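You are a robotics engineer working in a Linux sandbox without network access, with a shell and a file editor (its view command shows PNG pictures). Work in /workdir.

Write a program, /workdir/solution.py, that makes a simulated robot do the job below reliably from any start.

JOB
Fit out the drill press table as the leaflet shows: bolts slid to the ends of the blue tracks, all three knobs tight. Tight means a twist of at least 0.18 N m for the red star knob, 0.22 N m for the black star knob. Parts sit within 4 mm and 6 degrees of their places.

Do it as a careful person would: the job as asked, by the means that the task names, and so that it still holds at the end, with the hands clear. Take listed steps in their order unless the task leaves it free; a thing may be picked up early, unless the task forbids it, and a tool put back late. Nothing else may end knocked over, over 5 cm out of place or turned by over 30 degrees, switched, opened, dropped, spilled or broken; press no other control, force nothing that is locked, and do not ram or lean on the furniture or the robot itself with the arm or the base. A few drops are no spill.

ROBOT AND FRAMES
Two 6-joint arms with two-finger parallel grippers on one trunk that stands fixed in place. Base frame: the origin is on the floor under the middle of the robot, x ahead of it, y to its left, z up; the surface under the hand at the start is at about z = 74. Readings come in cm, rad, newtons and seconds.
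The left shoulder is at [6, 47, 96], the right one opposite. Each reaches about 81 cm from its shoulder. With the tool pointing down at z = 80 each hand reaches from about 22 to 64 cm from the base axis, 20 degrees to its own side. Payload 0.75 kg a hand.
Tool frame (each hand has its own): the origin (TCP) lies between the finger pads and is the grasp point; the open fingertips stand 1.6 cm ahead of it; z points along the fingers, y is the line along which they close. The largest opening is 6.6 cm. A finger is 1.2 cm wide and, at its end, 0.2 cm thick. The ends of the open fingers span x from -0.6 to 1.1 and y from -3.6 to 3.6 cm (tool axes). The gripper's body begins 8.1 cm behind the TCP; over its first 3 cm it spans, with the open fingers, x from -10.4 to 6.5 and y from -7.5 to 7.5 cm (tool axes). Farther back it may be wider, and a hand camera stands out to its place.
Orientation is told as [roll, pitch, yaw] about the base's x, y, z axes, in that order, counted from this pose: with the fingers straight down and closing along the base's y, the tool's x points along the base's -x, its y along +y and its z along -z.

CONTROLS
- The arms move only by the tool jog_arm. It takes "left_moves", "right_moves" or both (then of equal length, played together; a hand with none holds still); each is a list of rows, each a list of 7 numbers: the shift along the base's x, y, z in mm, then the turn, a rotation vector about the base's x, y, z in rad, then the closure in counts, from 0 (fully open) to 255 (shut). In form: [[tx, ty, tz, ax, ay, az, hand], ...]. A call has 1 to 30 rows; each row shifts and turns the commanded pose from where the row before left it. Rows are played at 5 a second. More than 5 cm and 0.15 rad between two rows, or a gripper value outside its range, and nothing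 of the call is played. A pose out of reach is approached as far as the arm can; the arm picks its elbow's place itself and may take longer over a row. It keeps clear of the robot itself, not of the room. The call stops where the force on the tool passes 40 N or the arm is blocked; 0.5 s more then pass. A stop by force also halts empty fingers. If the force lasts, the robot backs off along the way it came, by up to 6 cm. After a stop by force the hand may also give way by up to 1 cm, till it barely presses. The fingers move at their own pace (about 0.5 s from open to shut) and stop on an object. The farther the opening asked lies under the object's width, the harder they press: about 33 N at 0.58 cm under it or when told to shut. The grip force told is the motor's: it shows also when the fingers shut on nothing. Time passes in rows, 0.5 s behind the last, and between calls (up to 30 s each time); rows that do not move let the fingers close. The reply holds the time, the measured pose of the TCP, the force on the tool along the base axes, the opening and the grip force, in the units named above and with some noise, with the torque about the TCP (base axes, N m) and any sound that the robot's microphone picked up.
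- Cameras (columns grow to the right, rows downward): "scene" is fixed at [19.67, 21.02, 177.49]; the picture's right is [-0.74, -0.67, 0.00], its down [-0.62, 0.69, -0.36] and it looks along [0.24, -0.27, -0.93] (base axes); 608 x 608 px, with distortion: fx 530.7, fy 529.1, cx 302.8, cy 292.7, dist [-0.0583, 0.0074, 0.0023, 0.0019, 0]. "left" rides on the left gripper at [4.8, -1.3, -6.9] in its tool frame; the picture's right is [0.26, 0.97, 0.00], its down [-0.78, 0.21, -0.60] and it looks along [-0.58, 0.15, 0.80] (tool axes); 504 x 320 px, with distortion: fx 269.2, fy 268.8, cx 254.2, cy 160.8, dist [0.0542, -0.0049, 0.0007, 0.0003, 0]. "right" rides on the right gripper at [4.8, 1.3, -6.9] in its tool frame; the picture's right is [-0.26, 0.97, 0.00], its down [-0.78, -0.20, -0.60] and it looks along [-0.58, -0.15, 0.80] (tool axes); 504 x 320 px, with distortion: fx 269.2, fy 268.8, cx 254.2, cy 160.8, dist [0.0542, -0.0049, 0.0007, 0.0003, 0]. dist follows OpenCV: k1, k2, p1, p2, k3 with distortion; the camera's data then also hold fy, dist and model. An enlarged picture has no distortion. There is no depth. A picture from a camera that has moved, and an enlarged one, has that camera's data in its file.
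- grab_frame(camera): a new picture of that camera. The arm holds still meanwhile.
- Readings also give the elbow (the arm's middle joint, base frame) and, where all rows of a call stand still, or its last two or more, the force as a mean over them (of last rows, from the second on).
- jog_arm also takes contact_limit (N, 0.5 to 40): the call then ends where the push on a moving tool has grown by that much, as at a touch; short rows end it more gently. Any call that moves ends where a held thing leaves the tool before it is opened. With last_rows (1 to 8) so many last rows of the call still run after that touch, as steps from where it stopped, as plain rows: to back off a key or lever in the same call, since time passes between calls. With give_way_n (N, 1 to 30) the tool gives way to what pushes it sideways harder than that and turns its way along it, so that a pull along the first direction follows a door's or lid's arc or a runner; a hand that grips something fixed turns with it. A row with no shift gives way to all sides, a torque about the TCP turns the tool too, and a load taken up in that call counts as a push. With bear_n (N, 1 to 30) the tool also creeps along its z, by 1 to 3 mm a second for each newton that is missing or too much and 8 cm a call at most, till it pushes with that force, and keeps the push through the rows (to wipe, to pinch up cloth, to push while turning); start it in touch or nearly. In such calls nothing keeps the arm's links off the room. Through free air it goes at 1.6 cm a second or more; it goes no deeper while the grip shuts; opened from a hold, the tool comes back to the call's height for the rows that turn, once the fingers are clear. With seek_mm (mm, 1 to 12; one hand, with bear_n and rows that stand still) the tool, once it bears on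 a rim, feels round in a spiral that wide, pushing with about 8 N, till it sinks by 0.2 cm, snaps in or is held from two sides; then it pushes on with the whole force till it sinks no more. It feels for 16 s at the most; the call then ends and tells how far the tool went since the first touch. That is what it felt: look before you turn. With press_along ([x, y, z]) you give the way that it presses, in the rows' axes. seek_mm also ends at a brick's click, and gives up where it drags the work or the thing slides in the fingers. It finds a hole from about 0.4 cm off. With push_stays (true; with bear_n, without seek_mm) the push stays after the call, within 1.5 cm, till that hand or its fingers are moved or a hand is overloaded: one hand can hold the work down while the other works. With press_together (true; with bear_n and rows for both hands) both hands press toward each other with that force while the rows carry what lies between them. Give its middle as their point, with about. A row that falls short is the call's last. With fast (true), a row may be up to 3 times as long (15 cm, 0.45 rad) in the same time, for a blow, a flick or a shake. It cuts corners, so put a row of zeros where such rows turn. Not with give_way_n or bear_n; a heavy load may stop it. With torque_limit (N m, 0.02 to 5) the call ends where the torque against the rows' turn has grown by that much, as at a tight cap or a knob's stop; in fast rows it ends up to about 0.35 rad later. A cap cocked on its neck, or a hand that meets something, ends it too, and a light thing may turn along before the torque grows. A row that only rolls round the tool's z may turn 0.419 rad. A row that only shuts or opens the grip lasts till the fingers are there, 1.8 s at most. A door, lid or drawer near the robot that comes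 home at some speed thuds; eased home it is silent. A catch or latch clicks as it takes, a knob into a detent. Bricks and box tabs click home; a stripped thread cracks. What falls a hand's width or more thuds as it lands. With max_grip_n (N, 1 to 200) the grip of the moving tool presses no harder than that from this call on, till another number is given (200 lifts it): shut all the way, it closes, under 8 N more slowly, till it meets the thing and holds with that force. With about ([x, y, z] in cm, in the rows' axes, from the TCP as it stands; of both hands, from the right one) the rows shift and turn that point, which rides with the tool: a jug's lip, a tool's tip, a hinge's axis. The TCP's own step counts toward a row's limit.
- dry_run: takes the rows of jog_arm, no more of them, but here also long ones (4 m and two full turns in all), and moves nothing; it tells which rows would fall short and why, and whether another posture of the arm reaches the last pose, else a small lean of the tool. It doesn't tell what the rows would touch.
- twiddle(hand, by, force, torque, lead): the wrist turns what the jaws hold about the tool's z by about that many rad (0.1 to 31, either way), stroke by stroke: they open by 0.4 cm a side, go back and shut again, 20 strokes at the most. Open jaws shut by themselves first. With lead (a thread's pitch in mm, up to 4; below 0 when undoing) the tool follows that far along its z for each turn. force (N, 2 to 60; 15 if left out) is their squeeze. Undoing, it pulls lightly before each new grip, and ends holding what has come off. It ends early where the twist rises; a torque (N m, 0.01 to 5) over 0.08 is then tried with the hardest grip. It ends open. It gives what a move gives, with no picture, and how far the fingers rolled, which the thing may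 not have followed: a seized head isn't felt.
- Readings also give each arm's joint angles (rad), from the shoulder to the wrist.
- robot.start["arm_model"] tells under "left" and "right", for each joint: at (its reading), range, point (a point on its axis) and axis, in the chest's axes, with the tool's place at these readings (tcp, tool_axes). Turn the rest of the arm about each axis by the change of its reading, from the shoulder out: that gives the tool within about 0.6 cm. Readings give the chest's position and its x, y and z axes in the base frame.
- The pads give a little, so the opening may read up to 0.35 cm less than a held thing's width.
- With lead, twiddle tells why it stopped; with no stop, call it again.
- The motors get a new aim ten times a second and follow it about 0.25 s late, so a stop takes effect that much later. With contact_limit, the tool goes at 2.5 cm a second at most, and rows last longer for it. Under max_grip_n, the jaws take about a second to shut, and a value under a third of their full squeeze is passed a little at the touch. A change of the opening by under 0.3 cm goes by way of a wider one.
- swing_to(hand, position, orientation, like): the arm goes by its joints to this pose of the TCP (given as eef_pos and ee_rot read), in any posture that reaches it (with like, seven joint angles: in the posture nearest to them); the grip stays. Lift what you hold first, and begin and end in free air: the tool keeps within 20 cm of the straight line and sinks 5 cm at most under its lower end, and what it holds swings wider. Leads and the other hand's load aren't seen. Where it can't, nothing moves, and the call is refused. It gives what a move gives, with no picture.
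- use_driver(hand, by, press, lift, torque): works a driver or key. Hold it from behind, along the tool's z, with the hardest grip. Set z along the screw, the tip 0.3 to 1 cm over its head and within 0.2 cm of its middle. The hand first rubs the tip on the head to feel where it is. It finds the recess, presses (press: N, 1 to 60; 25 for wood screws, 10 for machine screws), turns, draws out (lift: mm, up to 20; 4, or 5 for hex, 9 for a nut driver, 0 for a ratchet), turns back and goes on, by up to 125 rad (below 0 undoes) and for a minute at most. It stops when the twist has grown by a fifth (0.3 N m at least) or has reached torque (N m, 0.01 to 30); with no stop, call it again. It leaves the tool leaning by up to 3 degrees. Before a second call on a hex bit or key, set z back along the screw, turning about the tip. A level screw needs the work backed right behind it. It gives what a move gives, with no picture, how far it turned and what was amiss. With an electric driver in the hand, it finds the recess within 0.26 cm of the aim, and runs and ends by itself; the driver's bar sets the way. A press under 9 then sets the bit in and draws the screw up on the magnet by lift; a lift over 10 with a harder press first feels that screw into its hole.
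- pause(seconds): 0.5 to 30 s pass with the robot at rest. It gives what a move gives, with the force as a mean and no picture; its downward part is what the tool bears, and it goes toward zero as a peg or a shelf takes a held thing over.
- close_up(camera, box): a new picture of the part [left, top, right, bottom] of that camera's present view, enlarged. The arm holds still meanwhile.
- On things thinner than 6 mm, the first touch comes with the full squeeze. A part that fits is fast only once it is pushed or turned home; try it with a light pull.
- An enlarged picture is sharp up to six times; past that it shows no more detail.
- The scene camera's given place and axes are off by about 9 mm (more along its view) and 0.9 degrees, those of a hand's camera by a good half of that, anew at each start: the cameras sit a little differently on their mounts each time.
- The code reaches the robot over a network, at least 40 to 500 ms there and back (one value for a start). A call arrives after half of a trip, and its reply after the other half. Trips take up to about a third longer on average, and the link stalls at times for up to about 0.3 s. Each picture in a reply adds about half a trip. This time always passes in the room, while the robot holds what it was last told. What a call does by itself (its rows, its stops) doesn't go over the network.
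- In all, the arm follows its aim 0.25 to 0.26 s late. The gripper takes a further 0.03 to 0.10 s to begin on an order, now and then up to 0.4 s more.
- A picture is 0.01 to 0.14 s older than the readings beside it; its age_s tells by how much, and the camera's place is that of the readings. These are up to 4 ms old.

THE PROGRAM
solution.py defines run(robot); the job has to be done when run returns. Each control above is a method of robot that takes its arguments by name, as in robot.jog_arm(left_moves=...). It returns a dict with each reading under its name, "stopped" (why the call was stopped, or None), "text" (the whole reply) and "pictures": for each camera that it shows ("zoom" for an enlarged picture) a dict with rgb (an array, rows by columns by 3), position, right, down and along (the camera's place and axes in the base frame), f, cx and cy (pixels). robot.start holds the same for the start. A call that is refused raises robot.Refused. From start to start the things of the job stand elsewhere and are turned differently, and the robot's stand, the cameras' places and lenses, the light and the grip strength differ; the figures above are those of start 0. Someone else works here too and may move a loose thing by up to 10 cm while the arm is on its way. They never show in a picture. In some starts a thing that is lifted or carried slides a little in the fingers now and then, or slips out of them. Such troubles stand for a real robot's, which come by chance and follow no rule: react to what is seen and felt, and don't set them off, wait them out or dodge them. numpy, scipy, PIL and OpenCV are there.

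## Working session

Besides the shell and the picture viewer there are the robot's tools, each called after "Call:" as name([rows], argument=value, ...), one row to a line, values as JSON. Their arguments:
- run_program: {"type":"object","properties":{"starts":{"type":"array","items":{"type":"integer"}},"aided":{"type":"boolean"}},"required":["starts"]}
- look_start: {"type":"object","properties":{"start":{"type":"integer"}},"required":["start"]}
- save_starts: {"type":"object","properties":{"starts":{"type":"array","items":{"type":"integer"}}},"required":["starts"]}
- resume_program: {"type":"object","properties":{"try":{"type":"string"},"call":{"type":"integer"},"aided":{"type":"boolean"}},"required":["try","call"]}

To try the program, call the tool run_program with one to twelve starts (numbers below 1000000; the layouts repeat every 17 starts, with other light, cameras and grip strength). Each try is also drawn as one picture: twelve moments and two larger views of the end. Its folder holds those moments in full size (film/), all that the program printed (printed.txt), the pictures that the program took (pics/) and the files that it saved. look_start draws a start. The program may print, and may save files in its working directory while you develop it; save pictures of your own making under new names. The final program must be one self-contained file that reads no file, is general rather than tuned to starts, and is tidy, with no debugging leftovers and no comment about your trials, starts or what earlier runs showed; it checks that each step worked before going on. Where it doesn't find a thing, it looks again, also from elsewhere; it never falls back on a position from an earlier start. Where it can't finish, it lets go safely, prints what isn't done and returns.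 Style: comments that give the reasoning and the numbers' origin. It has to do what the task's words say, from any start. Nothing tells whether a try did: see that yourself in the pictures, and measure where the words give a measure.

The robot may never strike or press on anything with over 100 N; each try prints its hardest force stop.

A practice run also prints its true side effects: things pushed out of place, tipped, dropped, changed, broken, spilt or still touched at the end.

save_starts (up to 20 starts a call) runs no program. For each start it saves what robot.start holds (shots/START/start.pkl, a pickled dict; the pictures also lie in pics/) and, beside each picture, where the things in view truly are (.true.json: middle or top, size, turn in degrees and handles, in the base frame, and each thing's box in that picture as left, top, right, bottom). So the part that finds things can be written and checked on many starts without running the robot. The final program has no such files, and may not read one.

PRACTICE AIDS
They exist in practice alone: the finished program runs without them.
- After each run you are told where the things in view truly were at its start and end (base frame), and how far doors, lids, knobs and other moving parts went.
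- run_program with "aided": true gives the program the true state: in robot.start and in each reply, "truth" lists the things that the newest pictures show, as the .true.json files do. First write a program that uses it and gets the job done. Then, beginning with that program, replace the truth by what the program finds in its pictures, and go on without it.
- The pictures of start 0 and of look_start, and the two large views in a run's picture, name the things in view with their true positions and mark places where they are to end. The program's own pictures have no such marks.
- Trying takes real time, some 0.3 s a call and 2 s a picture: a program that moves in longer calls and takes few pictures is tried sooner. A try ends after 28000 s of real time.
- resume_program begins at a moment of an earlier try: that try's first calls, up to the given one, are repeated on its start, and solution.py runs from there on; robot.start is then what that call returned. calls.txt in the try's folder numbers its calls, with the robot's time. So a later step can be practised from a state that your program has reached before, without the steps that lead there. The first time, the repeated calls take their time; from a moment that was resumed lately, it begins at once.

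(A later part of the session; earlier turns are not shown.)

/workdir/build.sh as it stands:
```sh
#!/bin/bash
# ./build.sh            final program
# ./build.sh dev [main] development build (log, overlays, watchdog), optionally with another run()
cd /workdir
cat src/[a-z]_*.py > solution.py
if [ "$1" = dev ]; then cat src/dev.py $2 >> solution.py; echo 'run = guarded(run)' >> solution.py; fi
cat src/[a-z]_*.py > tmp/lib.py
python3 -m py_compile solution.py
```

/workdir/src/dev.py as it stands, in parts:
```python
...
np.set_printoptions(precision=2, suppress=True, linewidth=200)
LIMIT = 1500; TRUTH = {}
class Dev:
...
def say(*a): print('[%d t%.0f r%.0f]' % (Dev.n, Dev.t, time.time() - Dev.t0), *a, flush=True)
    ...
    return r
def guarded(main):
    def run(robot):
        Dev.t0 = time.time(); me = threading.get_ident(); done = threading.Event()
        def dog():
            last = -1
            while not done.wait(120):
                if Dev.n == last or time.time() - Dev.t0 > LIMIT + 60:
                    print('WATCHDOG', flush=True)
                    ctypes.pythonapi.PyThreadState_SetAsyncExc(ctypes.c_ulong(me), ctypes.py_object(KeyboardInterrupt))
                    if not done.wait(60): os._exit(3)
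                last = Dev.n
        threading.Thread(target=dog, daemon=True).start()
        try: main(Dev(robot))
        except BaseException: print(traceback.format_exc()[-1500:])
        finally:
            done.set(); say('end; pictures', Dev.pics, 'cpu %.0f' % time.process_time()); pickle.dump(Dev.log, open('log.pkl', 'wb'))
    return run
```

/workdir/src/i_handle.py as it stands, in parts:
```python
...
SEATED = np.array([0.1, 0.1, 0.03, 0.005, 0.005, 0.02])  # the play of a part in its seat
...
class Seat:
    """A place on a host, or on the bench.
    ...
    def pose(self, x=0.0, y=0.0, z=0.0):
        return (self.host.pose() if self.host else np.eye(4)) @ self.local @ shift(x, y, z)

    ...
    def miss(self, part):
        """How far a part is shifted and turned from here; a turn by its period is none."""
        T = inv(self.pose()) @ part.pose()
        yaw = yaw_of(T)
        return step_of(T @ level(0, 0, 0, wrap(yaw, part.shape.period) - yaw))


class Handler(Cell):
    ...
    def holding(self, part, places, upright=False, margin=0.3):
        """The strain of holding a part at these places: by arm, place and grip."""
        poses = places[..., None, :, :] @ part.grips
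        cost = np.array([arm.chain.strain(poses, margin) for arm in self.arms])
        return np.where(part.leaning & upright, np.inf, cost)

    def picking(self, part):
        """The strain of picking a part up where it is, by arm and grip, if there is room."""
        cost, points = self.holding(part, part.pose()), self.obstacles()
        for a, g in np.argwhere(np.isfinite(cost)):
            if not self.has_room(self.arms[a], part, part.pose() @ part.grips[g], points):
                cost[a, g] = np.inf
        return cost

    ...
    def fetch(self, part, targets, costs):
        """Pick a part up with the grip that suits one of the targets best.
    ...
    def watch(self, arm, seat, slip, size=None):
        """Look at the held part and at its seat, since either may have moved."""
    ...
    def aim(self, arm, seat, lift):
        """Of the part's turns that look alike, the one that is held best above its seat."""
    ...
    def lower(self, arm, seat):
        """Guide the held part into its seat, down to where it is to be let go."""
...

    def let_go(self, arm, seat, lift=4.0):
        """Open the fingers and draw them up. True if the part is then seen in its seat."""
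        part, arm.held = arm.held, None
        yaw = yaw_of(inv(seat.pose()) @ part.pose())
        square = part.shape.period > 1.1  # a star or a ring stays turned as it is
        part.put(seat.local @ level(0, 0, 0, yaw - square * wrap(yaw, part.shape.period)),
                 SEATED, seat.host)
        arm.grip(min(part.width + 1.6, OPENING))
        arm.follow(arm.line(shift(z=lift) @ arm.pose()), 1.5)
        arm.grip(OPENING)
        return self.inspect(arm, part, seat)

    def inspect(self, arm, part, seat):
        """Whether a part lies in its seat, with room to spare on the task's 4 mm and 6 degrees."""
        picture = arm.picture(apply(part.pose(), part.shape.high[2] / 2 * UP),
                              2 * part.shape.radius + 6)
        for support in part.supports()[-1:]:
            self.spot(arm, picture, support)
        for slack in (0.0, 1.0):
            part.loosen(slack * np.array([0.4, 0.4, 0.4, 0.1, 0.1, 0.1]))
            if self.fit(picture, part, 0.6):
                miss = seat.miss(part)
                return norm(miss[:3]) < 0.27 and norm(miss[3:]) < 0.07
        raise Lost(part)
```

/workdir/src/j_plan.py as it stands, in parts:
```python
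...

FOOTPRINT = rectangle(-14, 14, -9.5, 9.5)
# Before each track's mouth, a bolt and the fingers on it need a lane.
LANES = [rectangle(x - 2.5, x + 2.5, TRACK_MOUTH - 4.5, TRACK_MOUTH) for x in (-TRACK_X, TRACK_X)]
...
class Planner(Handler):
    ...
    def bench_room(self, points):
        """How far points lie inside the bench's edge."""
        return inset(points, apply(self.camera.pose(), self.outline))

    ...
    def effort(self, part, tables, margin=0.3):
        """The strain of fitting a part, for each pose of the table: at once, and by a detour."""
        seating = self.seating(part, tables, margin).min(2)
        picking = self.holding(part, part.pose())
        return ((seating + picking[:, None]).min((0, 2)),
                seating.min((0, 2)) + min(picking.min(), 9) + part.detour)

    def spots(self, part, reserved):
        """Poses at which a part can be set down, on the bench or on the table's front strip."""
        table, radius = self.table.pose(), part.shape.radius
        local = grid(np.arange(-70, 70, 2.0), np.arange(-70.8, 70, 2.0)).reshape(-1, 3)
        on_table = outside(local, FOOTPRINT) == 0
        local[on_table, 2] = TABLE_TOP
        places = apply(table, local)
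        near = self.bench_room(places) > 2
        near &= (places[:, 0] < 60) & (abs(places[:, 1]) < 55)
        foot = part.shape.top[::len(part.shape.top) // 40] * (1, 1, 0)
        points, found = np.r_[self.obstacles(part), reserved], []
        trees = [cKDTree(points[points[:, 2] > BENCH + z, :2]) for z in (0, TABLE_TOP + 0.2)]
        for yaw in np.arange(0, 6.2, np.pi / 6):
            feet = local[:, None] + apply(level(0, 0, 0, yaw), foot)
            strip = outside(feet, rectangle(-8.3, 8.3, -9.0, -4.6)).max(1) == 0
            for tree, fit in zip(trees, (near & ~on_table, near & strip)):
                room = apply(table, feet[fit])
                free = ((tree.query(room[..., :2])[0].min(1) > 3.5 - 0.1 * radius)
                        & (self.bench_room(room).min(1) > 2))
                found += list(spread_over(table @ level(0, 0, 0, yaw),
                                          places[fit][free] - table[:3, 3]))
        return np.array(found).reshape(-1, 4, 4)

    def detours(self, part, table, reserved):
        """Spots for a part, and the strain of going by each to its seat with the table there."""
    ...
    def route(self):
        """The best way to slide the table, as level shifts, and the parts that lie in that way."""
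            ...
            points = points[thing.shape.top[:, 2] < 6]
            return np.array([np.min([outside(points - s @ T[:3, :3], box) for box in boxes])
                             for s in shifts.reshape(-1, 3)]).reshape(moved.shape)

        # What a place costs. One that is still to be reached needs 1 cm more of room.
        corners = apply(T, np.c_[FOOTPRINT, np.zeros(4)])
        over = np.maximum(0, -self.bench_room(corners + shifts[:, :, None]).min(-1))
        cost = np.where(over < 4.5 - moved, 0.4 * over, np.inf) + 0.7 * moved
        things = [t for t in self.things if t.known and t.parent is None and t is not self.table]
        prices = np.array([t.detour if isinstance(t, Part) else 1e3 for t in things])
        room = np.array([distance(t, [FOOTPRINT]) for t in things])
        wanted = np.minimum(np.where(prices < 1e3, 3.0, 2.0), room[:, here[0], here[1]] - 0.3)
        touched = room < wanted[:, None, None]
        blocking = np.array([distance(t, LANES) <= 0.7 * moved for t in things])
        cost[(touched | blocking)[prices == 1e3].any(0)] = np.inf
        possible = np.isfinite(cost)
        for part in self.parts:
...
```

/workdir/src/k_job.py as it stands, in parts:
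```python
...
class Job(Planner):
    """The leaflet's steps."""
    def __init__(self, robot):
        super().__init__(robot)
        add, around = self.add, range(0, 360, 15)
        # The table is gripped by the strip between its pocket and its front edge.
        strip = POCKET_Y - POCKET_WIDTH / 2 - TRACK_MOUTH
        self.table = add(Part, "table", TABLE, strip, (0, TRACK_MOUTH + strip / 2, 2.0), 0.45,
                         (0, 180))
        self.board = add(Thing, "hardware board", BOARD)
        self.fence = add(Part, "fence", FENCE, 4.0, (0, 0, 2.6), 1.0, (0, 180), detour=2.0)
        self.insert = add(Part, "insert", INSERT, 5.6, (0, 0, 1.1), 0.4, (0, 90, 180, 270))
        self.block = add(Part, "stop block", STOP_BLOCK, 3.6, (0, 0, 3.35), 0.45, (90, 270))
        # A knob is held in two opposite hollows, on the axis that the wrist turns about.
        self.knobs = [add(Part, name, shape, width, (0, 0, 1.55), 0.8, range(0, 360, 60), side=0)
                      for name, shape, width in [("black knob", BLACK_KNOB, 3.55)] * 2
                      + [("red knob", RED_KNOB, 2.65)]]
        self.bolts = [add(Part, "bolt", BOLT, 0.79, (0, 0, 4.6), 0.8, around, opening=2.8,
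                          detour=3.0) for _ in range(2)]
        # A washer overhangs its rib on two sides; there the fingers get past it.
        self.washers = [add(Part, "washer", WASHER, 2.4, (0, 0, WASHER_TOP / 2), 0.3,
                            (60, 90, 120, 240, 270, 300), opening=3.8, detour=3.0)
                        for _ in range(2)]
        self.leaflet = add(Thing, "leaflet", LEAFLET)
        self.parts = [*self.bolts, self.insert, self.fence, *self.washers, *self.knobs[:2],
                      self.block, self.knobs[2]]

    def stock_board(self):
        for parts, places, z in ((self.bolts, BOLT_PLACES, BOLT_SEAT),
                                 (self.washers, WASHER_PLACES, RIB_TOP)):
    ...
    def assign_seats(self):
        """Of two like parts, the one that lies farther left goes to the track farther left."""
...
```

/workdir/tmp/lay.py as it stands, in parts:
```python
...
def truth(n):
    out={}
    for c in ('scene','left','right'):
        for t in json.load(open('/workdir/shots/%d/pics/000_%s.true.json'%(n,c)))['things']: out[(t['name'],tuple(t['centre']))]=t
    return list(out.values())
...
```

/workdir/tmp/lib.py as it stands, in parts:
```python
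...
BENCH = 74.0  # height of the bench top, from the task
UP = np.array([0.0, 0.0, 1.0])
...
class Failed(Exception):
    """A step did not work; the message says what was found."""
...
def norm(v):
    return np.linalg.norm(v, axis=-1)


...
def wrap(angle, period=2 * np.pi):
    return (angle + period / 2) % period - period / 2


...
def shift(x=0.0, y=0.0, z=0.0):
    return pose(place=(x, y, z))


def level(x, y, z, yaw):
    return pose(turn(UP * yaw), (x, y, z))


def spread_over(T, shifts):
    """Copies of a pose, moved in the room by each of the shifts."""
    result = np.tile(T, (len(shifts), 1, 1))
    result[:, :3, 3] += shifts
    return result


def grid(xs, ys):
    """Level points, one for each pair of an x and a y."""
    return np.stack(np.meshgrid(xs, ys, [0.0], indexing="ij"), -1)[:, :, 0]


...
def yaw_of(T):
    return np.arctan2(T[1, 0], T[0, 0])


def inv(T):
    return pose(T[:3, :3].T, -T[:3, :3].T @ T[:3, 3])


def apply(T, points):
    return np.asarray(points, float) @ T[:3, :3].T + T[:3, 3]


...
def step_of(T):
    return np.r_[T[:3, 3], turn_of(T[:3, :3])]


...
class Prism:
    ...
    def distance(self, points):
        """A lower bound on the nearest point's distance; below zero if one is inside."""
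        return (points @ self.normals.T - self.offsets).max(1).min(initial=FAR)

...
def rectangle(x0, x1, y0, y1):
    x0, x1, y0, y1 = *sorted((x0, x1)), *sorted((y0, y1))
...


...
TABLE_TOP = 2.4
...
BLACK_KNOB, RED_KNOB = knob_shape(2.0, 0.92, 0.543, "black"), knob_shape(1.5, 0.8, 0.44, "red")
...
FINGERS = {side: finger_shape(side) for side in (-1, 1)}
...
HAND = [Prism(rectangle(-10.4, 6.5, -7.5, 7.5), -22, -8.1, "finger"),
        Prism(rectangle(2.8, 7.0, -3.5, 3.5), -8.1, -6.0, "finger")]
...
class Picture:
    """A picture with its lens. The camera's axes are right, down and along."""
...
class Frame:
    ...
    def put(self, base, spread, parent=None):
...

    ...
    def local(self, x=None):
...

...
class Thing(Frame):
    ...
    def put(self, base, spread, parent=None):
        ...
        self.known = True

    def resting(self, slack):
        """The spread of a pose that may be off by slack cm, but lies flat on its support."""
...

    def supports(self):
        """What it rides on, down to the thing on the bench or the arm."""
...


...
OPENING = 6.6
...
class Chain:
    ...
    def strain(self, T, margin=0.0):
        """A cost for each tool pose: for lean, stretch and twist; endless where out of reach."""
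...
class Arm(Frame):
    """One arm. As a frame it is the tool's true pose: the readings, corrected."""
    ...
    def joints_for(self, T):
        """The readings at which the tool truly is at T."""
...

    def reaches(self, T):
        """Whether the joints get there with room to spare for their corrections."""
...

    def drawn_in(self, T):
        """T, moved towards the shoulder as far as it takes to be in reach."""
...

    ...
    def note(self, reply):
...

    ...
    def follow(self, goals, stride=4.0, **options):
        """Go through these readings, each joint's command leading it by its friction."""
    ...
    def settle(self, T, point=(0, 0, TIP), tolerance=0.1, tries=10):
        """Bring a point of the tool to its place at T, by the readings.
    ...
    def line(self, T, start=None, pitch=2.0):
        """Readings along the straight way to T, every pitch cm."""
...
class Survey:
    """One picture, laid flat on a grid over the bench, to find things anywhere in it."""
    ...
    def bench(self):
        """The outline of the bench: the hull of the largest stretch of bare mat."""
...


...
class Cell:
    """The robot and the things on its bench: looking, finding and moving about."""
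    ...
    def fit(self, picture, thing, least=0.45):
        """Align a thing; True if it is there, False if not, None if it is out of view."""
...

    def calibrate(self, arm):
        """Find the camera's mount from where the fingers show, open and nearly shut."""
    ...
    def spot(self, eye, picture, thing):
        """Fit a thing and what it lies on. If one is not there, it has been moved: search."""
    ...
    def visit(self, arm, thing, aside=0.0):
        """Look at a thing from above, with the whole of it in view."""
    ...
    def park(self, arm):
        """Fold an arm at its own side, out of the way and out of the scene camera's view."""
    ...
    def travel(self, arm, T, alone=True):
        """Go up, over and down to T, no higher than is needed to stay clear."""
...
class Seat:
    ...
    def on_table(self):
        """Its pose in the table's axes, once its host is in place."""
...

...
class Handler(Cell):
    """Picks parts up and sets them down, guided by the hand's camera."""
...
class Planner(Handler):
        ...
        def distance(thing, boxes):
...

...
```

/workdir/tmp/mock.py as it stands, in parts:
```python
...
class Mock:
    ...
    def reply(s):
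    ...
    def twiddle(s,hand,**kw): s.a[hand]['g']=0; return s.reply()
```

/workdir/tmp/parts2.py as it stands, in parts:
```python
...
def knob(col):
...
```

View /workdir/tmp/a.png

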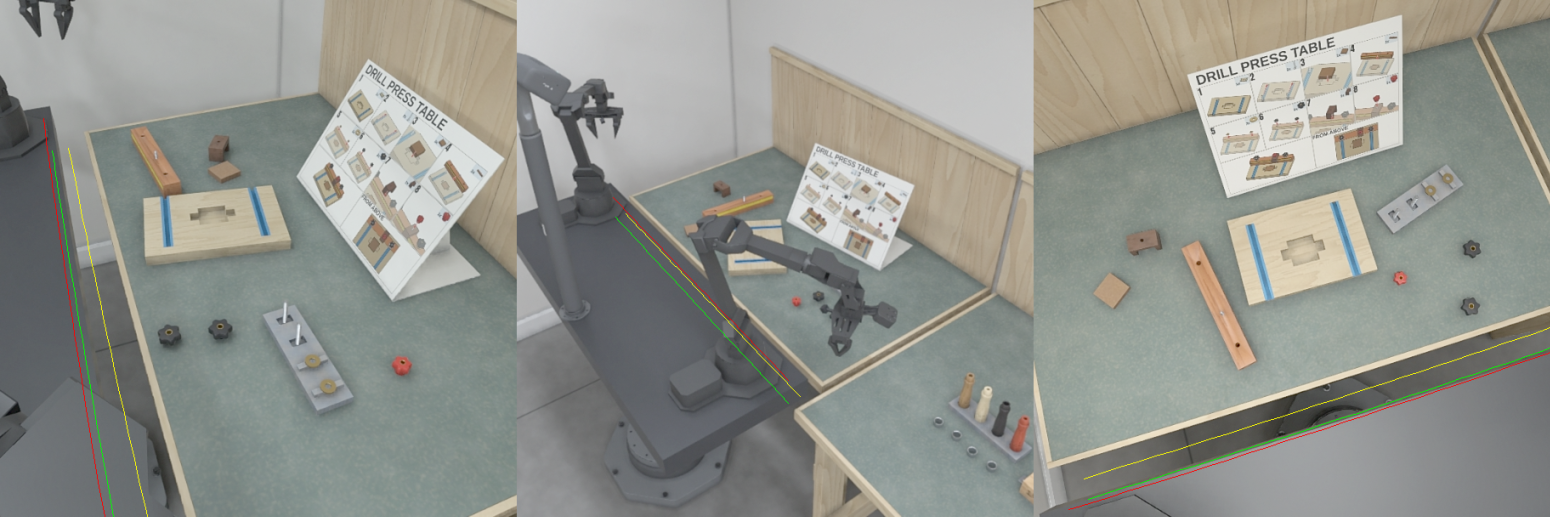

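```bash
cd /workdir; python3 - <<'E'
p='src/i_handle.py'; s=open(p).read()
a=s.index('    def let_go('); b=s.index('    def inspect(')
s=s[:a]+'''    def let_go(self, arm, seat, spread=SEATED):
        """Open the fingers and draw them up; the part should now lie in this seat."""
        part, arm.held = arm.held, None
        yaw = yaw_of(inv(seat.pose()) @ part.pose())
        square = part.shape.period > 1.1  # a star or a ring stays turned as it is
        part.put(seat.local @ level(0, 0, 0, yaw - square * wrap(yaw, part.shape.period)),
                 spread, seat.host)
        arm.grip(min(part.width + 1.6, OPENING))
        arm.follow(arm.line(shift(z=4) @ arm.pose()), 1.5)
        arm.grip(OPENING)

    @staticmethod
    def close_look(arm, part):
        return arm.picture(apply(part.pose(), part.shape.high[2] / 2 * UP),
                           2 * part.shape.radius + 6)

'''+s[b:]
s=s.replace('''        picture = arm.picture(apply(part.pose(), part.shape.high[2] / 2 * UP),
                              2 * part.shape.radius + 6)
        for support in part.supports()[-1:]:
            self.spot(arm, picture, support)
''','''        picture = self.close_look(arm, part)
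        self.spot(arm, picture, part.supports()[-1])
''')
open(p,'w').write(s)
p='src/j_plan.py'; s=open(p).read()
s=s.replace('''        things = [t for t in self.things if t.known and t.parent is None''','''        lanes = apply(T, np.c_[np.concatenate(LANES), np.zeros(8)])
        cost += 0.5 * np.maximum(0, PLATFORM + 5 - lanes[:, 0].min() - shifts[..., 0])
        things = [t for t in self.things if t.known and t.parent is None''')
s=s.replace('''FOOTPRINT = ''','''PLATFORM = 16.0  # the front edge of the robot's own platform, as the scene camera shows it
FOOTPRINT = ''',1)
open(p,'w').write(s)
p='src/k_job.py'; s=open(p).read()
s=s.replace('''                      self.block, self.knobs[2]]

    def stock_board(self):
        for parts''','''                      self.block, self.knobs[2]]
        for parts''')
s+='''
    # ---- getting ready

    def survey(self):
        """Find everything. Seeing the same things from the hands calibrates the arms."""
        for arm in self.arms:
            self.park(arm)
        for arm in self.arms:
            if not any(self.calibrate(arm) for _ in range(3)):
                raise Failed(f"the {arm.side} camera does not show its fingers")
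        self.find([self.leaflet], needed=False)
        self.find([self.table, self.board, self.fence, self.insert, self.block, *self.knobs])
        for arm in self.arms:
            own = min((self.fence, self.board),
                      key=lambda thing: norm(thing.pose()[:3, 3] - arm.chain.shoulder))
            for thing in (self.table, own):
                picture = self.visit(arm, thing)
                for other in self.things:
                    if other.known and not other.parent and other not in (thing, self.leaflet):
                        self.fit(picture, other, 0.65)
        self.assign_seats()

    def swept(self, way):
        """Points all over the ground that the table and its lanes take up along a way."""
        ground = np.concatenate([grid(*(np.linspace(*box[[0, 2], i], 15) for i in (0, 1)))
                                 for box in (FOOTPRINT, *LANES)]).reshape(-1, 3)
        return (apply(self.table.pose(), ground + TABLE_TOP * UP) + way[:, None]).reshape(-1, 3)

    def place_table(self):
        """Slide the table to where the hands reach its seats, after clearing the way."""
        for _ in range(8):
            way, blocking = self.route()
            if not blocking and not way.any():
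                return
            for part in blocking:
                self.set_aside(part, way)
            if not blocking:
                self.pull(way)
        raise Failed("the table does not get to its place")

    def pull(self, way):
        table = self.table
        places = spread_over(table.pose(), way)
        worst = np.maximum.accumulate(self.holding(table, places), 1)
        arm, last = self.fetch(table, places, worst - 0.3 * np.arange(len(way))[:, None])
        if norm(step_of(inv(places[0]) @ table.pose())[:3]) < 1.5:
            start = arm.pose()
            arm.follow([arm.joints_for(shift(*s) @ start) for s in way[:last + 1]], 1.5)
            arm.settle(shift(*way[last]) @ start, tolerance=0.3, tries=2)
        T = table.pose()
        self.let_go(arm, Seat(None, level(*T[:2, 3], BENCH, yaw_of(T))), table.resting(0.7))
        self.visit(arm, table)

    def set_aside(self, part, way):
        """Set a part down clear of the table's way, where it is well placed for its seat."""
        spots, costs = self.detours(part, shift(*way[-1]) @ self.table.pose(), self.swept(way))
        if way.any():  # on the table it would be in the way of the hand that pulls
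            costs[:, spots[:, 2, 3] > BENCH + 1] = np.inf
        table = self.table.pose()
        arm, k = self.fetch(part, shift(z=0.6) @ spots, costs)
        seat = (Seat(self.table, inv(table) @ spots[k]) if spots[k, 2, 3] > BENCH + 1
                else Seat(None, spots[k]))
        self.lower(arm, seat)
        self.let_go(arm, seat, part.resting(0.25))
        self.spot(arm, self.close_look(arm, part), part)

    def bring(self, part):
        """Get a part into a hand that can take it to its seat. Returns that arm."""
        seat = part.entrance or part.seat
        for left in (2, 1, 0):
            table = self.table.pose()[None]
            seating = self.seating(part, table)[:, 0]
            direct = (seating + self.picking(part)[:, None]).min()
            if not left or direct <= min(self.effort(part, table)[1][0], 9) + 2 - left:
                return self.fetch(part, seat.pose(z=seat.entry + 0.5) @ part.turns, seating)[0]
            self.set_aside(part, np.zeros((1, 3)))

    # ---- the steps

    def feed(self, bolt):
        """Bring a bolt's head into the mouth of its track, where it has 1 mm of play up and down."""
        arm, seat = self.bring(bolt), bolt.entrance
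        facing = self.aim(arm, seat, 0)

        def goal(forward, up):
            return seat.pose(0, forward, up) @ facing @ inv(bolt.local())

        self.travel(arm, arm.drawn_in(goal(-1.0, 4)))
        self.watch(arm, seat, 1.0)
        arm.follow(arm.line(goal(-1.0, 0.3)), 1.5)
        for up in (0, 0, 0.12, -0.12, 0.24, -0.24):
            arm.follow(arm.line(goal(-0.4, up)), 0.7)
            self.watch(arm, seat, 0.2, 8)
            arm.settle(goal(0, up), bolt.local()[:3, 3], (0.08, 0.08, 0.04))
            arm.follow(arm.line(goal(1.2, up), pitch=0.3), 0.3)
            self.watch(arm, seat, 0.3, 8)
            if seat.miss(bolt)[1] > 0.95:  # too high, the head's nose gets 0.7 cm this way
                return self.slide(arm, goal(1.2, up))
        raise Failed("the bolt does not go into its track")

    def slide(self, arm, start):
        """Slide the held bolt towards the end of its track, as far as this grip reaches."""
        bolt, along = arm.held, self.table.pose()[:3, 1]
        left = -bolt.seat.miss(bolt)[1] + 0.2  # a little more, to be sure that it is home
        poses = spread_over(start, np.outer(np.linspace(0, left, int(left) + 2), along))
        poses = poses[np.cumprod(np.isfinite(arm.chain.strain(poses, -0.4))) > 0]
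        for leg in np.array_split(poses, len(poses) // 5 + 1):
            if not arm.follow([arm.joints_for(T) for T in leg], 1.0):
                break
            arm.settle(leg[-1], tolerance=0.12, tries=2)
        short = min(bolt.seat.miss(bolt)[1], 0)
        self.let_go(arm, Seat(self.table, bolt.seat.local @ shift(y=short)),
                    SEATED * (0.5, 3, 1, 3, 3, 3))
        return self.inspect(arm, bolt, bolt.seat) and bolt.seat.miss(bolt)[1] > -0.13

    def fit_bolt(self, bolt):
        home = self.feed(bolt)
        for _ in range(4):
            if home:
                return
            way = spread_over(bolt.pose(), np.outer(
                np.linspace(0, -bolt.seat.miss(bolt)[1], 8), self.table.pose()[:3, 1]))
            worst = np.maximum.accumulate(self.holding(bolt, way), 1)
            arm = self.fetch(bolt, way, worst - 0.5 * np.arange(8)[:, None])[0]
            home = self.slide(arm, shift(z=0.05) @ arm.pose())
        if not home:
            raise Failed("the bolt does not slide to the end of its track")

    def fit_plain(self, part):
        arm = self.bring(part)
        self.lower(arm, part.seat)
        self.let_go(arm, part.seat)
        if not self.inspect(arm, part, part.seat):
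            raise Failed(f"the {part.name} does not sit in its place")

    def fit_knob(self, knob):
        arm = self.bring(knob)
        self.lower(arm, knob.seat)
        red = knob.shape is RED_KNOB
        for _ in range(5):
            arm.note(self.robot.twiddle(hand=arm.side, by=12.0, force=15, torque=0.3,
                                        lead=1.0 if red else 1.25))
            arm.picture()
        self.let_go(arm, knob.seat, SEATED * (1, 1, 1, 1, 1, 20))
        if not self.inspect(arm, knob, knob.seat):
            raise Failed(f"the {knob.name} does not sit in its place")

    def do(self):
        self.survey()
        self.place_table()
        for part in self.parts:
            (self.fit_bolt if part.entrance else
             self.fit_knob if part.seat.upright else self.fit_plain)(part)
        for arm in self.arms:
            self.park(arm)


def run(robot):
    Job(robot).do()
'''
open(p,'w').write(s)

p='src/dev.py'; s=open(p).read()
s=s.replace("LIMIT = 1500;","LIMIT = 2400;")
s=s.replace('''def guarded(main):''','''def truth_for(thing):
    key = {'table': 'press table', 'black knob': 'black', 'red knob': 'red star', 'fence': 'cherry fence'}.get(thing.name, thing.name)
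    c = apply(thing.pose(), thing.shape.high[2] / 2 * UP); ts = [t for t in Dev.truth if key in t['name']]
    return min(ts, key=lambda t: norm(c - t['centre'])) if ts else None
def versus(job, part):
    """Belief and truth of a part in the table's axes."""
    T = inv(job.table.pose()) @ part.pose(); c = apply(T, part.shape.high[2] / 2 * UP)
    s = '%s bel %s y%.0f t%.1f' % (part.name, c, np.degrees(yaw_of(T)), np.degrees(np.arccos(min(1, T[2, 2]))))
    a, b = truth_for(part), truth_for(job.table)
    if a and b:
        B = level(*b['centre'][:2], BENCH, yaw_of(job.table.pose()) + np.clip(wrap(np.radians(b['yaw']) - yaw_of(job.table.pose())), -1, 1) * (abs(wrap(np.radians(b['yaw']) - yaw_of(job.table.pose()))) > .02))
        s += ' | true-bel %s y%.0f tilt %s' % (apply(inv(B), a['centre']) - c, np.degrees(wrap(np.radians(a['yaw'] - b['yaw']) - yaw_of(T), part.shape.period)), a['tilt'])
    return s
def trace(cls, name, after=None, before=None):
    f = getattr(cls, name)
    def g(self, *a, **k):
        if before: say(name, before(self, *a, **k))
        r = f(self, *a, **k)
        if after: say(name, after(self, r, *a, **k))
        return r
    setattr(cls, name, g)
def errs(j):
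    out = []
    for t in j.things:
        if not t.known or t.parent: continue
        key = {'table': 'press table', 'black knob': 'black', 'red knob': 'red star', 'fence': 'cherry fence'}.get(t.name, t.name)
        ts = [x for x in TRUTH.values() if key in x['name']]; P = t.pose()
        if ts and t.name != 'leaflet':
            x = min(ts, key=lambda x: norm(P[:2, 3] - x['centre'][:2])); out.append('%s %.1f/%.0f' % (t.name[:3], norm(P[:2, 3] - x['centre'][:2]), np.degrees(wrap(yaw_of(P) - np.radians(x['yaw']), t.shape.period))))
    return ' '.join(out) + ' leaf %s' % j.leaflet.known + ' off ' + ' '.join(str(np.rint(j.belief.x[a.offsets] * 1e3).astype(int)) for a in j.arms)
trace(Job, 'survey', lambda j, r: errs(j))
trace(Job, 'route', lambda j, r: '%s %s cost %.1f' % (r[0][-1], [t.name for t in r[1]], j.plan_cost))
trace(Job, 'grasp', lambda j, r, arm, part, grip: '%s %s %s gap %.2f lean %.0f miss %s' % (arm.side, part.name, r, arm.gap, np.degrees(np.arccos(-arm.pose()[2, 2])), arm.miss(part.pose() @ grip, part.pad)[:3]))
trace(Job, 'watch', lambda j, r, arm, seat, *a: 'miss %s %s hand %s F %s %s' % (seat.miss(arm.held)[:3], np.degrees(seat.miss(arm.held)[3:]).round(), apply(arm.held.local(), arm.held.middle) - arm.held.pad, np.round(arm.reply[arm.side + '_force']), versus(j, arm.held).split('|')[-1]))
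trace(Job, 'inspect', lambda j, r, arm, part, seat: '%s %s %s' % (r, seat.miss(part)[:3], versus(j, part)))
trace(Job, 'set_aside', lambda j, r, part, way: versus(j, part))
trace(Job, 'pull', lambda j, r, way: errs(j))
def guarded(main):''')
open(p,'w').write(s)
E
./build.sh dev; cat > tmp/mockrun.py <<'E'
"""Kinematic run of the whole job with perception stubbed by the truth."""
import sys,os; os.environ['MOCK']='1'; sys.path[:0]=['/workdir','/workdir/tmp']
import numpy as np, solution as S, mock
from lay import truth
def main(n,quiet=False):
    tr=truth(n); R=mock.Mock(n)
    def find(j,things,needed=True):
        for a in j.arms: j.park(a)
        if j.outline is None:
            o=S.Survey(S.Picture(R.start['pictures']['scene'],j.camera)).bench(); j.outline=S.apply(S.inv(j.camera.pose()),np.c_[S.rectangle(min(27,np.sort(o[:,0])[1]),88,-60,70),np.full(4,74)])
        k=0
        for t in things:
            if t.name=='leaflet': t.put(S.level(67,2,74,-np.pi/2),np.zeros(6)); continue
            key={'table':'press table','black knob':'black','red knob':'red star','fence':'cherry fence'}.get(t.name,t.name)
            g=[x for x in tr if key in x['name']]; x=g[k if key=='black' else 0]; k+=key=='black'
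            t.put(S.level(*x['centre'][:2],74,np.radians(x['yaw'])),np.zeros(6))
    S.Cell.find=find; S.Cell.fit=lambda *a,**k:True; S.Picture.cover=lambda *a:None
    g=S.Arm.grip
    def grip(a,gap,force=200):
        import inspect
        f=inspect.currentframe().f_back
        g(a,f.f_locals['part'].width if gap==0 else gap,force)
    S.Arm.grip=grip
    S.run(R)
if __name__=='__main__': main(int(sys.argv[1]))
E
cd tmp/w; time timeout 500 python3 ../mockrun.py 7 2>&1 | cut -c1-150 | grep -v "watch\|twiddle"
```

```text
[23 t38 r2] survey tab 0.0/0 har 0.0/0 fen 0.0/0 ins 0.0/0 sto 0.0/0 bla 0.0/0 bla 0.0/0 red 0.0/0 leaf True off [0 0 0 0 0 0] [0 0 0 0 0 0]
[23 t38 r7] route [-18.   -1.5   0. ] ['red knob'] cost 8.2
[33 t52 r9] grasp right red knob True gap 2.65 lean 0 miss [0.   0.04 0.01]
[44 t64 r9] set_aside red knob bel [ 22.  -12.8   1.1] y0 t0.0 | true-bel [-3.88  0.11 -0.  ] y-0 tilt 0
[44 t64 r15] route [-18.   -1.5   0. ] [] cost 7.2
[55 t87 r16] grasp left table True gap 5.43 lean 25 miss [-0.04 -0.   -0.  ]
[61 t100 r17] pull tab 18.0/0 har 0.0/0 fen 0.0/0 ins 0.0/0 sto 0.0/0 bla 0.0/0 bla 0.0/0 red 3.9/0 leaf True off [0 0 0 0 0 0] [0 0 0 0 0 0]
[61 t100 r21] route [0. 0. 0.] [] cost 5.7
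[71 t122 r22] grasp right bolt True gap 0.79 lean 10 miss [ 0.01 -0.01 -0.07]
[86 t145 r23] inspect False [ 0.   -7.45  0.  ] bolt bel [-9.5  -1.21  4.28] y0 t0.0 | true-bel [30.99  2.04 -1.08] y19 tilt 0
[97 t170 r24] grasp left bolt True gap 0.79 lean 0 miss [ 0.01 -0.04  0.03]
[105 t181 r24] inspect True [0. 0. 0.] bolt bel [-9.5   6.24  4.28] y0 t0.0 | true-bel [30.99 -5.41 -1.08] y19 tilt 0
[114 t202 r26] grasp right bolt True gap 0.79 lean 0 miss [ 0.06 -0.06  0.05]
[131 t227 r26] inspect True [0. 0. 0.] bolt bel [9.5  6.24 4.28] y0 t0.0 | true-bel [11.99 -5.41 -1.08] y19 tilt 0
[141 t247 r27] grasp left insert True gap 5.60 lean 0 miss [0.04 0.02 0.04]
[152 t263 r27] inspect True [0. 0. 0.] insert bel [-0.  -1.2  1.7] y90 t0.0 | true-bel [-41.43   3.06  -1.  ] y39 tilt 0
[159 t275 r28] grasp left fence True gap 4.00 lean 10 miss [0.04 0.02 0.02]
[174 t296 r28] inspect True [0. 0. 0.] fence bel [-0.    6.24  5.2 ] y0 t0.0 | true-bel [-20.09 -13.75  -2.4 ] y-79 tilt 0
[183 t316 r29] grasp right washer True gap 2.40 lean 25 miss [-0.03 -0.05 -0.04]
[194 t330 r29] inspect True [0. 0. 0.] washer bel [-9.5   6.24  6.12] y30 t0.0 | true-bel [40.44 -2.16 -3.83] y4 tilt 0
[201 t341 r30] grasp right washer True gap 2.40 lean 0 miss [ 0.02 -0.01  0.06]
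[212 t355 r30] inspect True [0. 0. 0.] washer bel [9.5  6.24 6.12] y45 t0.0 | true-bel [21.44 -2.16 -3.83] y4 tilt 0
[219 t366 r30] grasp right black knob True gap 3.55 lean 0 miss [ 0.04 -0.01  0.03]
[240 t380 r31] inspect True [0. 0. 0.] black knob bel [9.5  6.24 7.35] y-60 t0.0 | true-bel [ 20.85 -28.67  -6.25] y-7 tilt 0
[247 t390 r32] grasp right black knob True gap 3.55 lean 0 miss [-0.    0.06  0.04]
[258 t403 r33] set_aside black knob bel [ 2.  -6.8  3.5] y-90 t0.0 | true-bel [ 28.35 -15.63  -2.4 ] y23 tilt 0
[268 t427 r34] grasp left black knob True gap 3.55 lean 0 miss [0.07 0.01 0.03]
[289 t441 r34] inspect True [0. 0. 0.] black knob bel [-9.5   6.24  7.35] y-60 t0.0 | true-bel [ 39.85 -28.67  -6.25] y-7 tilt 0
Traceback (most recent call last):
  File "/workdir/solution.py", line 1926, in run
    try: main(Dev(robot))
         ~~~~^^^^^^^^^^^^
  File "/workdir/solution.py", line 1831, in run
    Job(robot).do()
    ~~~~~~~~~~~~~^^
  File "/workdir/solution.py", line 1824, in do
    (self.fit_bolt if part.entrance else
    ~~~~~~~~~~~~~~~~~~~~~~~~~~~~~~~~~~~~
  File "/workdir/solution.py", line 1802, in fit_plain
    arm = self.bring(part)
  File "/workdir/solution.py", line 1748, in bring
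    self.set_aside(part, np.zeros((1, 3)))
    ~~~~~~~~~~~~~~^^^^^^^^^^^^^^^^^^^^^^^^
  File "/workdir/solution.py", line 1894, in g
    r = f(self, *a, **k)
  File "/workdir/solution.py", line 1732, in set_aside
    arm, k = self.fetch(part, shift(z=0.6) @ spots, costs)
             ~~~~~~~~~~^^^^^^^^^^^^^^^^^^^^^^^^^^^^^^^^^^^
  File "/workdir/solution.py", line 1367, in fetch
    raise Failed(f"no hand can take the {part.name} where it has to go")
solution.Failed: no hand can take the stop block where it has to go

[289 t441 r35] end; pictures 85 cpu 37
real	0m36.768s
user	0m35.647s
sys	0m1.109s
```

```bash
cd /workdir; python3 - <<'E'
p='src/j_plan.py'; s=open(p).read()
a=s.index("        near = self.bench_room(places) > 2"); b=s.index("        foot = part.shape.top")
s=s[:a]+'''        near = (self.bench_room(places) > 2) & (places[:, 0] < 60) & (abs(places[:, 1]) < 55)
'''+s[b:]
s=s.replace('''            for tree, fit in zip(trees, (near & ~on_table, near & strip)):
                room = apply(table, feet[fit])
                free = ((tree.query(room[..., :2])[0].min(1) > 3.5 - 0.1 * radius)
                        & (self.bench_room(room).min(1) > 2))
''','''            for tree, fit in zip(trees, (near & ~on_table, strip)):
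                room = apply(table, feet[fit])
                free = ((tree.query(room[..., :2])[0].min(1) > 3.5 - 0.1 * radius)
                        & (on_table[fit] | (self.bench_room(room).min(1) > 2)))
''')
open(p,'w').write(s)
E
./build.sh dev; cd tmp/w; time (seq 0 16 | OMP_NUM_THREADS=1 xargs -P2 -I{} sh -c 'timeout 200 python3 ../mockrun.py {} > m{}.txt 2>&1'); for n in $(seq 0 16); do echo "$n: $(grep -c set_aside m$n.txt) aside: $(grep set_aside m$n.txt | awk '{print $5}' | tr '\n' ' ') pulls $(grep -c ' pull ' m$n.txt) leans $(grep -o 'lean [0-9]*' m$n.txt | cut -c6- | tr '\n' ' ') $(grep 'Failed\|Error' m$n.txt | tail -1)"; done
```

```text
0: 0 aside:  pulls 0 leans  solution.Failed: no hand can take the table where it has to go
1: 0 aside:  pulls 1 leans 0 18  solution.Failed: no hand can take the bolt where it has to go
2: 1 aside: washer  pulls 1 leans 0 18 25 0 0 0 0  solution.Failed: no hand can take the washer where it has to go
3: 3 aside: fence  in  pulls 1 leans 0 0 25 0 0 18 31 0  solution.Failed: no hand can take the black knob where it has to go
4: 0 aside:  pulls 0 leans  solution.Failed: no hand can take the table where it has to go
5: 2 aside: red black  pulls 1 leans 0 18 10 0 0 0 10 25 0 0 0 0 18 0  
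6: 2 aside: insert bolt  pulls 1 leans 0 0 31 0  solution.Failed: no hand can take the bolt where it has to go
7: 4 aside: red black  in  pulls 1 leans 0 25 10 0 0 0 10 25 0 0 0 0  solution.Failed: no hand can take the stop block where it has to go
8: 2 aside: black bolt  pulls 1 leans 0 0 25 10 36 0 0  solution.Failed: no hand can take the fence where it has to go
9: 0 aside:  pulls 1 leans 31 31 0 18 0  solution.Failed: no hand can take the washer where it has to go
10: 0 aside:  pulls 0 leans 31  solution.Failed: no hand can take the bolt where it has to go
11: 3 aside: insert fence fence  pulls 2 leans 10 18 18 0 0 10 0 0  solution.Failed: no hand can take the fence where it has to go
12: 0 aside:  pulls 1 leans 25 0 31 0 18  solution.Failed: the hand does not reach the insert's place
13: 1 aside: red  pulls 0 leans 0  solution.Failed: no hand can take the table where it has to go
14: 4 aside: black red fence fence  pulls 1 leans 0 0 10 36 18 10 18 18 0  solution.Failed: no hand can take the fence where it has to go
15: 5 aside: red insert fence black stop  pulls 1 leans 0 0 0 0 0 18 0 31 0 0 10 0 0 0 10 0  
16: 4 aside: black insert fence fence  pulls 1 leans 0 25 10 25 0 31 0 0  solution.Failed: no hand can take the fence where it has to go
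real	3m39.321s
user	6m27.547s
sys	0m9.273s
```

```bash
cd /workdir/tmp; cat > diag.py <<'E'
import mockrun,sys
from mockrun import S,np
f=S.Handler.fetch
def parts(j,T,part,skip):
    out=[]
    for t in j.things:
        if not t.known or t is skip: continue
        p=S.apply(S.inv(T),S.apply(t.pose(),t.shape.top))
        r=[s.distance(p) for s in S.HAND]+[min(s.distance(p-(0,k*part.opening/2,0))+.7 for k in(-1,1) for s in S.FINGERS[k].solids)]
        if min(r)<.75: out.append((t.name,np.round(r,1).tolist()))
    return out,round(S.apply(T,S.HAND[0].corners)[:,2].min()-74,1)
def fetch(j,part,targets,costs):
    try: return f(j,part,targets,costs)
    except S.Failed:
        h=j.holding(part,part.pose()); pk=j.picking(part); print(part.name,len(targets),'finite pick',np.isfinite(h).sum(1),'room',np.isfinite(pk).sum(1),'costs',np.isfinite(costs).any(1).sum(1))
        tot=costs+h[:,None]
        for i in np.argsort(tot,None)[:3]:
            a,t,g=np.unravel_index(i,tot.shape)
            if np.isfinite(tot[a,t,g]): print('  ',a,t,'head',g//6,'lean',g%6,'%.1f'%tot[a,t,g],[(j.arms[a].reaches(T),np.round(j.arms[a].joints_for(T)[3:],1),parts(j,T,part,s)) for T,s in ((part.pose()@part.grips[g],None),(targets[t]@part.grips[g],part))])
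        raise
S.Handler.fetch=fetch; S.say=lambda *a:None
mockrun.main(int(sys.argv[1]))
E
cd w; echo 0 1 2 3 4 6 7 8 9 10 11 13 14| tr ' ' '\n' | OMP_NUM_THREADS=1 xargs -P2 -I{} sh -c 'timeout 200 python3 ../diag.py {} 2>&1 | grep "finite\|head" | sed "s/^/{} /"' | cut -c1-260
```

```text
0 table 17 finite pick [1 0] room [0 0] costs [1 0]
0    0 16 head 1 lean 5 -2.0 [(False, array([ 0.6,  0.9, -1.1]), ([], np.float64(5.8))), (True, array([ 0.6,  0.6, -1.1]), ([], np.float64(5.8)))]
0    0 15 head 1 lean 5 -1.7 [(False, array([ 0.6,  0.9, -1.1]), ([], np.float64(5.8))), (True, array([ 0.6,  0.6, -1.1]), ([], np.float64(5.8)))]
0    0 14 head 1 lean 5 -1.4 [(False, array([ 0.6,  0.9, -1.1]), ([], np.float64(5.8))), (True, array([ 0.6,  0.6, -1.1]), ([], np.float64(5.8)))]
1 bolt 2 finite pick [  0 134] room [  0 114] costs [76  6]
1    1 1 head 4 lean 5 2.6 [(True, array([-0.9,  0.8,  1.9]), ([], np.float64(8.7))), (False, array([-0. ,  0.7,  0.1]), ([], np.float64(10.3)))]
1    1 1 head 3 lean 5 2.6 [(True, array([-0.8,  1. ,  2. ]), ([], np.float64(8.7))), (False, array([-0.3,  0.8,  0.5]), ([], np.float64(10.3)))]
1    1 1 head 5 lean 5 2.7 [(True, array([-1.1,  0.6,  1.8]), ([], np.float64(8.7))), (False, array([ 0.2,  0.7, -0.4]), ([], np.float64(10.3)))]
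2 washer 24 finite pick [ 0 36] room [ 0 36] costs [36 18]
2    1 15 head 1 lean 3 1.3 [(True, array([-0.7,  0.7,  1.8]), ([], np.float64(8.2))), (False, array([-0.1,  2.1, -3.2]), ([], np.float64(13.5)))]
2    1 16 head 1 lean 3 1.3 [(True, array([-0.7,  0.7,  1.8]), ([], np.float64(8.2))), (False, array([-0.1,  2.1,  2.9]), ([], np.float64(13.5)))]
2    1 14 head 1 lean 3 1.3 [(True, array([-0.7,  0.7,  1.8]), ([], np.float64(8.2))), (False, array([ 0.1,  2.1, -2.9]), ([], np.float64(13.5)))]
3 black knob 5448 finite pick [0 4] room [0 0] costs [36 36]
3    1 4809 head 4 lean 4 2.0 [(False, array([-0.4,  0.8,  0.8]), ([('leaflet', [-0.2, 3.6, 0.4])], np.float64(5.8))), (True, array([ 0.7,  0.8, -1.7]), ([], np.float64(6.4)))]
3    1 4819 head 4 lean 4 2.0 [(False, array([-0.4,  0.8,  0.8]), ([('leaflet', [-0.2, 3.6, 0.4])], np.float64(5.8))), (True, array([ 0.7,  0.9, -1.7]), ([], np.float64(6.4)))]
3    1 2999 head 4 lean 4 2.1 [(False, array([-0.4,  0.8,  0.8]), ([('leaflet', [-0.2, 3.6, 0.4])], np.float64(5.8))), (True, array([-0.7,  0.9,  1.7]), ([], np.float64(6.4)))]
4 table 26 finite pick [3 0] room [0 0] costs [3 0]
4    0 25 head 1 lean 3 -6.0 [(False, array([ 0.4,  1.1, -1.1]), ([], np.float64(7.8))), (True, array([ 0.5,  0.5, -1. ]), ([], np.float64(7.8)))]
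4    0 24 head 1 lean 3 -5.7 [(False, array([ 0.4,  1.1, -1.1]), ([], np.float64(7.8))), (True, array([ 0.5,  0.5, -1.1]), ([], np.float64(7.8)))]
4    0 25 head 1 lean 4 -5.4 [(False, array([ 0.6,  1. , -1.3]), ([], np.float64(6.7))), (True, array([ 0.8,  0.5, -1.3]), ([], np.float64(6.7)))]
6 bolt 2 finite pick [ 0 42] room [ 0 30] costs [144  26]
6    1 0 head 14 lean 4 2.0 [(True, array([ 0.6,  1. , -1.3]), ([], np.float64(9.5))), (False, array([-0.4,  1. ,  0.9]), ([], np.float64(11.2)))]
6    1 1 head 6 lean 4 2.1 [(False, array([-0.6,  1.2,  1.5]), ([], np.float64(9.5))), (False, array([ 0.3,  0.9, -0.6]), ([], np.float64(11.2)))]
6    1 0 head 15 lean 4 2.1 [(False, array([ 0.6,  1.3, -1.5]), ([], np.float64(9.5))), (False, array([-0.3,  0.8,  0.6]), ([], np.float64(11.2)))]
7 stop block 6024 finite pick [5 0] room [0 0] costs [12 12]
7    0 5026 head 0 lean 1 0.7 [(False, array([ 0.2,  1.4, -1.5]), ([], np.float64(11.4))), (True, array([ 0.1,  0.8, -0.6]), ([], np.float64(14.4)))]
7    0 5027 head 0 lean 1 0.7 [(False, array([ 0.2,  1.4, -1.5]), ([], np.float64(11.4))), (True, array([ 0.1,  0.9, -0.6]), ([], np.float64(14.4)))]
7    0 5028 head 0 lean 1 0.8 [(False, array([ 0.2,  1.4, -1.5]), ([], np.float64(11.4))), (True, array([ 0.1,  0.9, -0.5]), ([], np.float64(14.4)))]
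8 fence 1 finite pick [7 0] room [3 0] costs [7 9]
8    0 0 head 1 lean 0 0.4 [(False, array([-0.,  1., -3.]), ([], np.float64(11.3))), (True, array([ 0. ,  1.3, -0. ]), ([], np.float64(18.8)))]
8    0 0 head 0 lean 0 0.4 [(True, array([0. , 1. , 0.2]), ([], np.float64(11.3))), (False, array([0. , 1.3, 3.1]), ([], np.float64(18.8)))]
8    0 0 head 1 lean 1 0.6 [(False, array([ 0. ,  1.3, -3. ]), ([], np.float64(10.1))), (True, array([ 0.,  1., -0.]), ([], np.float64(17.6)))]
9 washer 24 finite pick [ 0 24] room [ 0 18] costs [36 24]
9    1 20 head 0 lean 2 0.8 [(True, array([-0.4,  0.8,  1.2]), ([], np.float64(9.3))), (False, array([0.1, 2. , 3.2]), ([], np.float64(14.6)))]
9    1 19 head 0 lean 2 0.8 [(True, array([-0.4,  0.8,  1.2]), ([], np.float64(9.3))), (False, array([ 0.1,  2. , -2.9]), ([], np.float64(14.6)))]
9    1 21 head 0 lean 2 0.9 [(True, array([-0.4,  0.8,  1.2]), ([], np.float64(9.3))), (False, array([-0.1,  2. ,  2.9]), ([], np.float64(14.6)))]
10 bolt 2 finite pick [  0 127] room [  0 109] costs [18 12]
10    1 1 head 10 lean 4 2.1 [(True, array([ 0.8,  0.6, -1.5]), ([], np.float64(9.5))), (False, array([ 0.1,  0.9, -0.1]), ([], np.float64(11.2)))]
10    1 1 head 9 lean 4 2.3 [(True, array([ 0.8,  0.4, -1.3]), ([], np.float64(9.5))), (False, array([-0.1,  0.9,  0.3]), ([], np.float64(11.2)))]
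10    1 0 head 22 lean 4 2.4 [(False, array([-0.3,  1.8,  2.5]), ([], np.float64(9.5))), (False, array([ 0.1,  0.9, -0.1]), ([], np.float64(11.2)))]
13 table 21 finite pick [2 0] room [0 0] costs [2 0]
13    0 15 head 1 lean 5 -1.7 [(False, array([ 0.7,  1.1, -1.5]), ([], np.float64(5.8))), (False, array([ 0.6,  1. , -1.2]), ([], np.float64(5.8)))]
13    0 14 head 1 lean 5 -1.4 [(False, array([ 0.7,  1.1, -1.5]), ([], np.float64(5.8))), (False, array([ 0.6,  1. , -1.3]), ([], np.float64(5.8)))]
13    0 13 head 1 lean 5 -1.1 [(False, array([ 0.7,  1.1, -1.5]), ([], np.float64(5.8))), (False, array([ 0.6,  1. , -1.3]), ([], np.float64(5.8)))]
11 fence 1 finite pick [12  3] room [10  0] costs [ 0 12]
11    1 0 head 1 lean 3 1.5 [(False, array([-0.1,  0.9,  0.3]), ([], np.float64(7.9))), (True, array([-0.4,  0.5,  0.9]), ([], np.float64(15.3)))]
11    1 0 head 1 lean 4 2.1 [(False, array([-0.2,  0.7,  0.4]), ([], np.float64(6.9))), (True, array([-0.7,  0.4,  1.1]), ([], np.float64(14.3)))]
11    1 0 head 1 lean 5 2.9 [(True, array([-0.3,  0.5,  0.5]), ([('fence', [2.0, 0.3, 2.1])], np.float64(6.0))), (True, array([-1. ,  0.4,  1.5]), ([], np.float64(13.5)))]
14 fence 1 finite pick [7 0] room [6 0] costs [ 0 12]
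```

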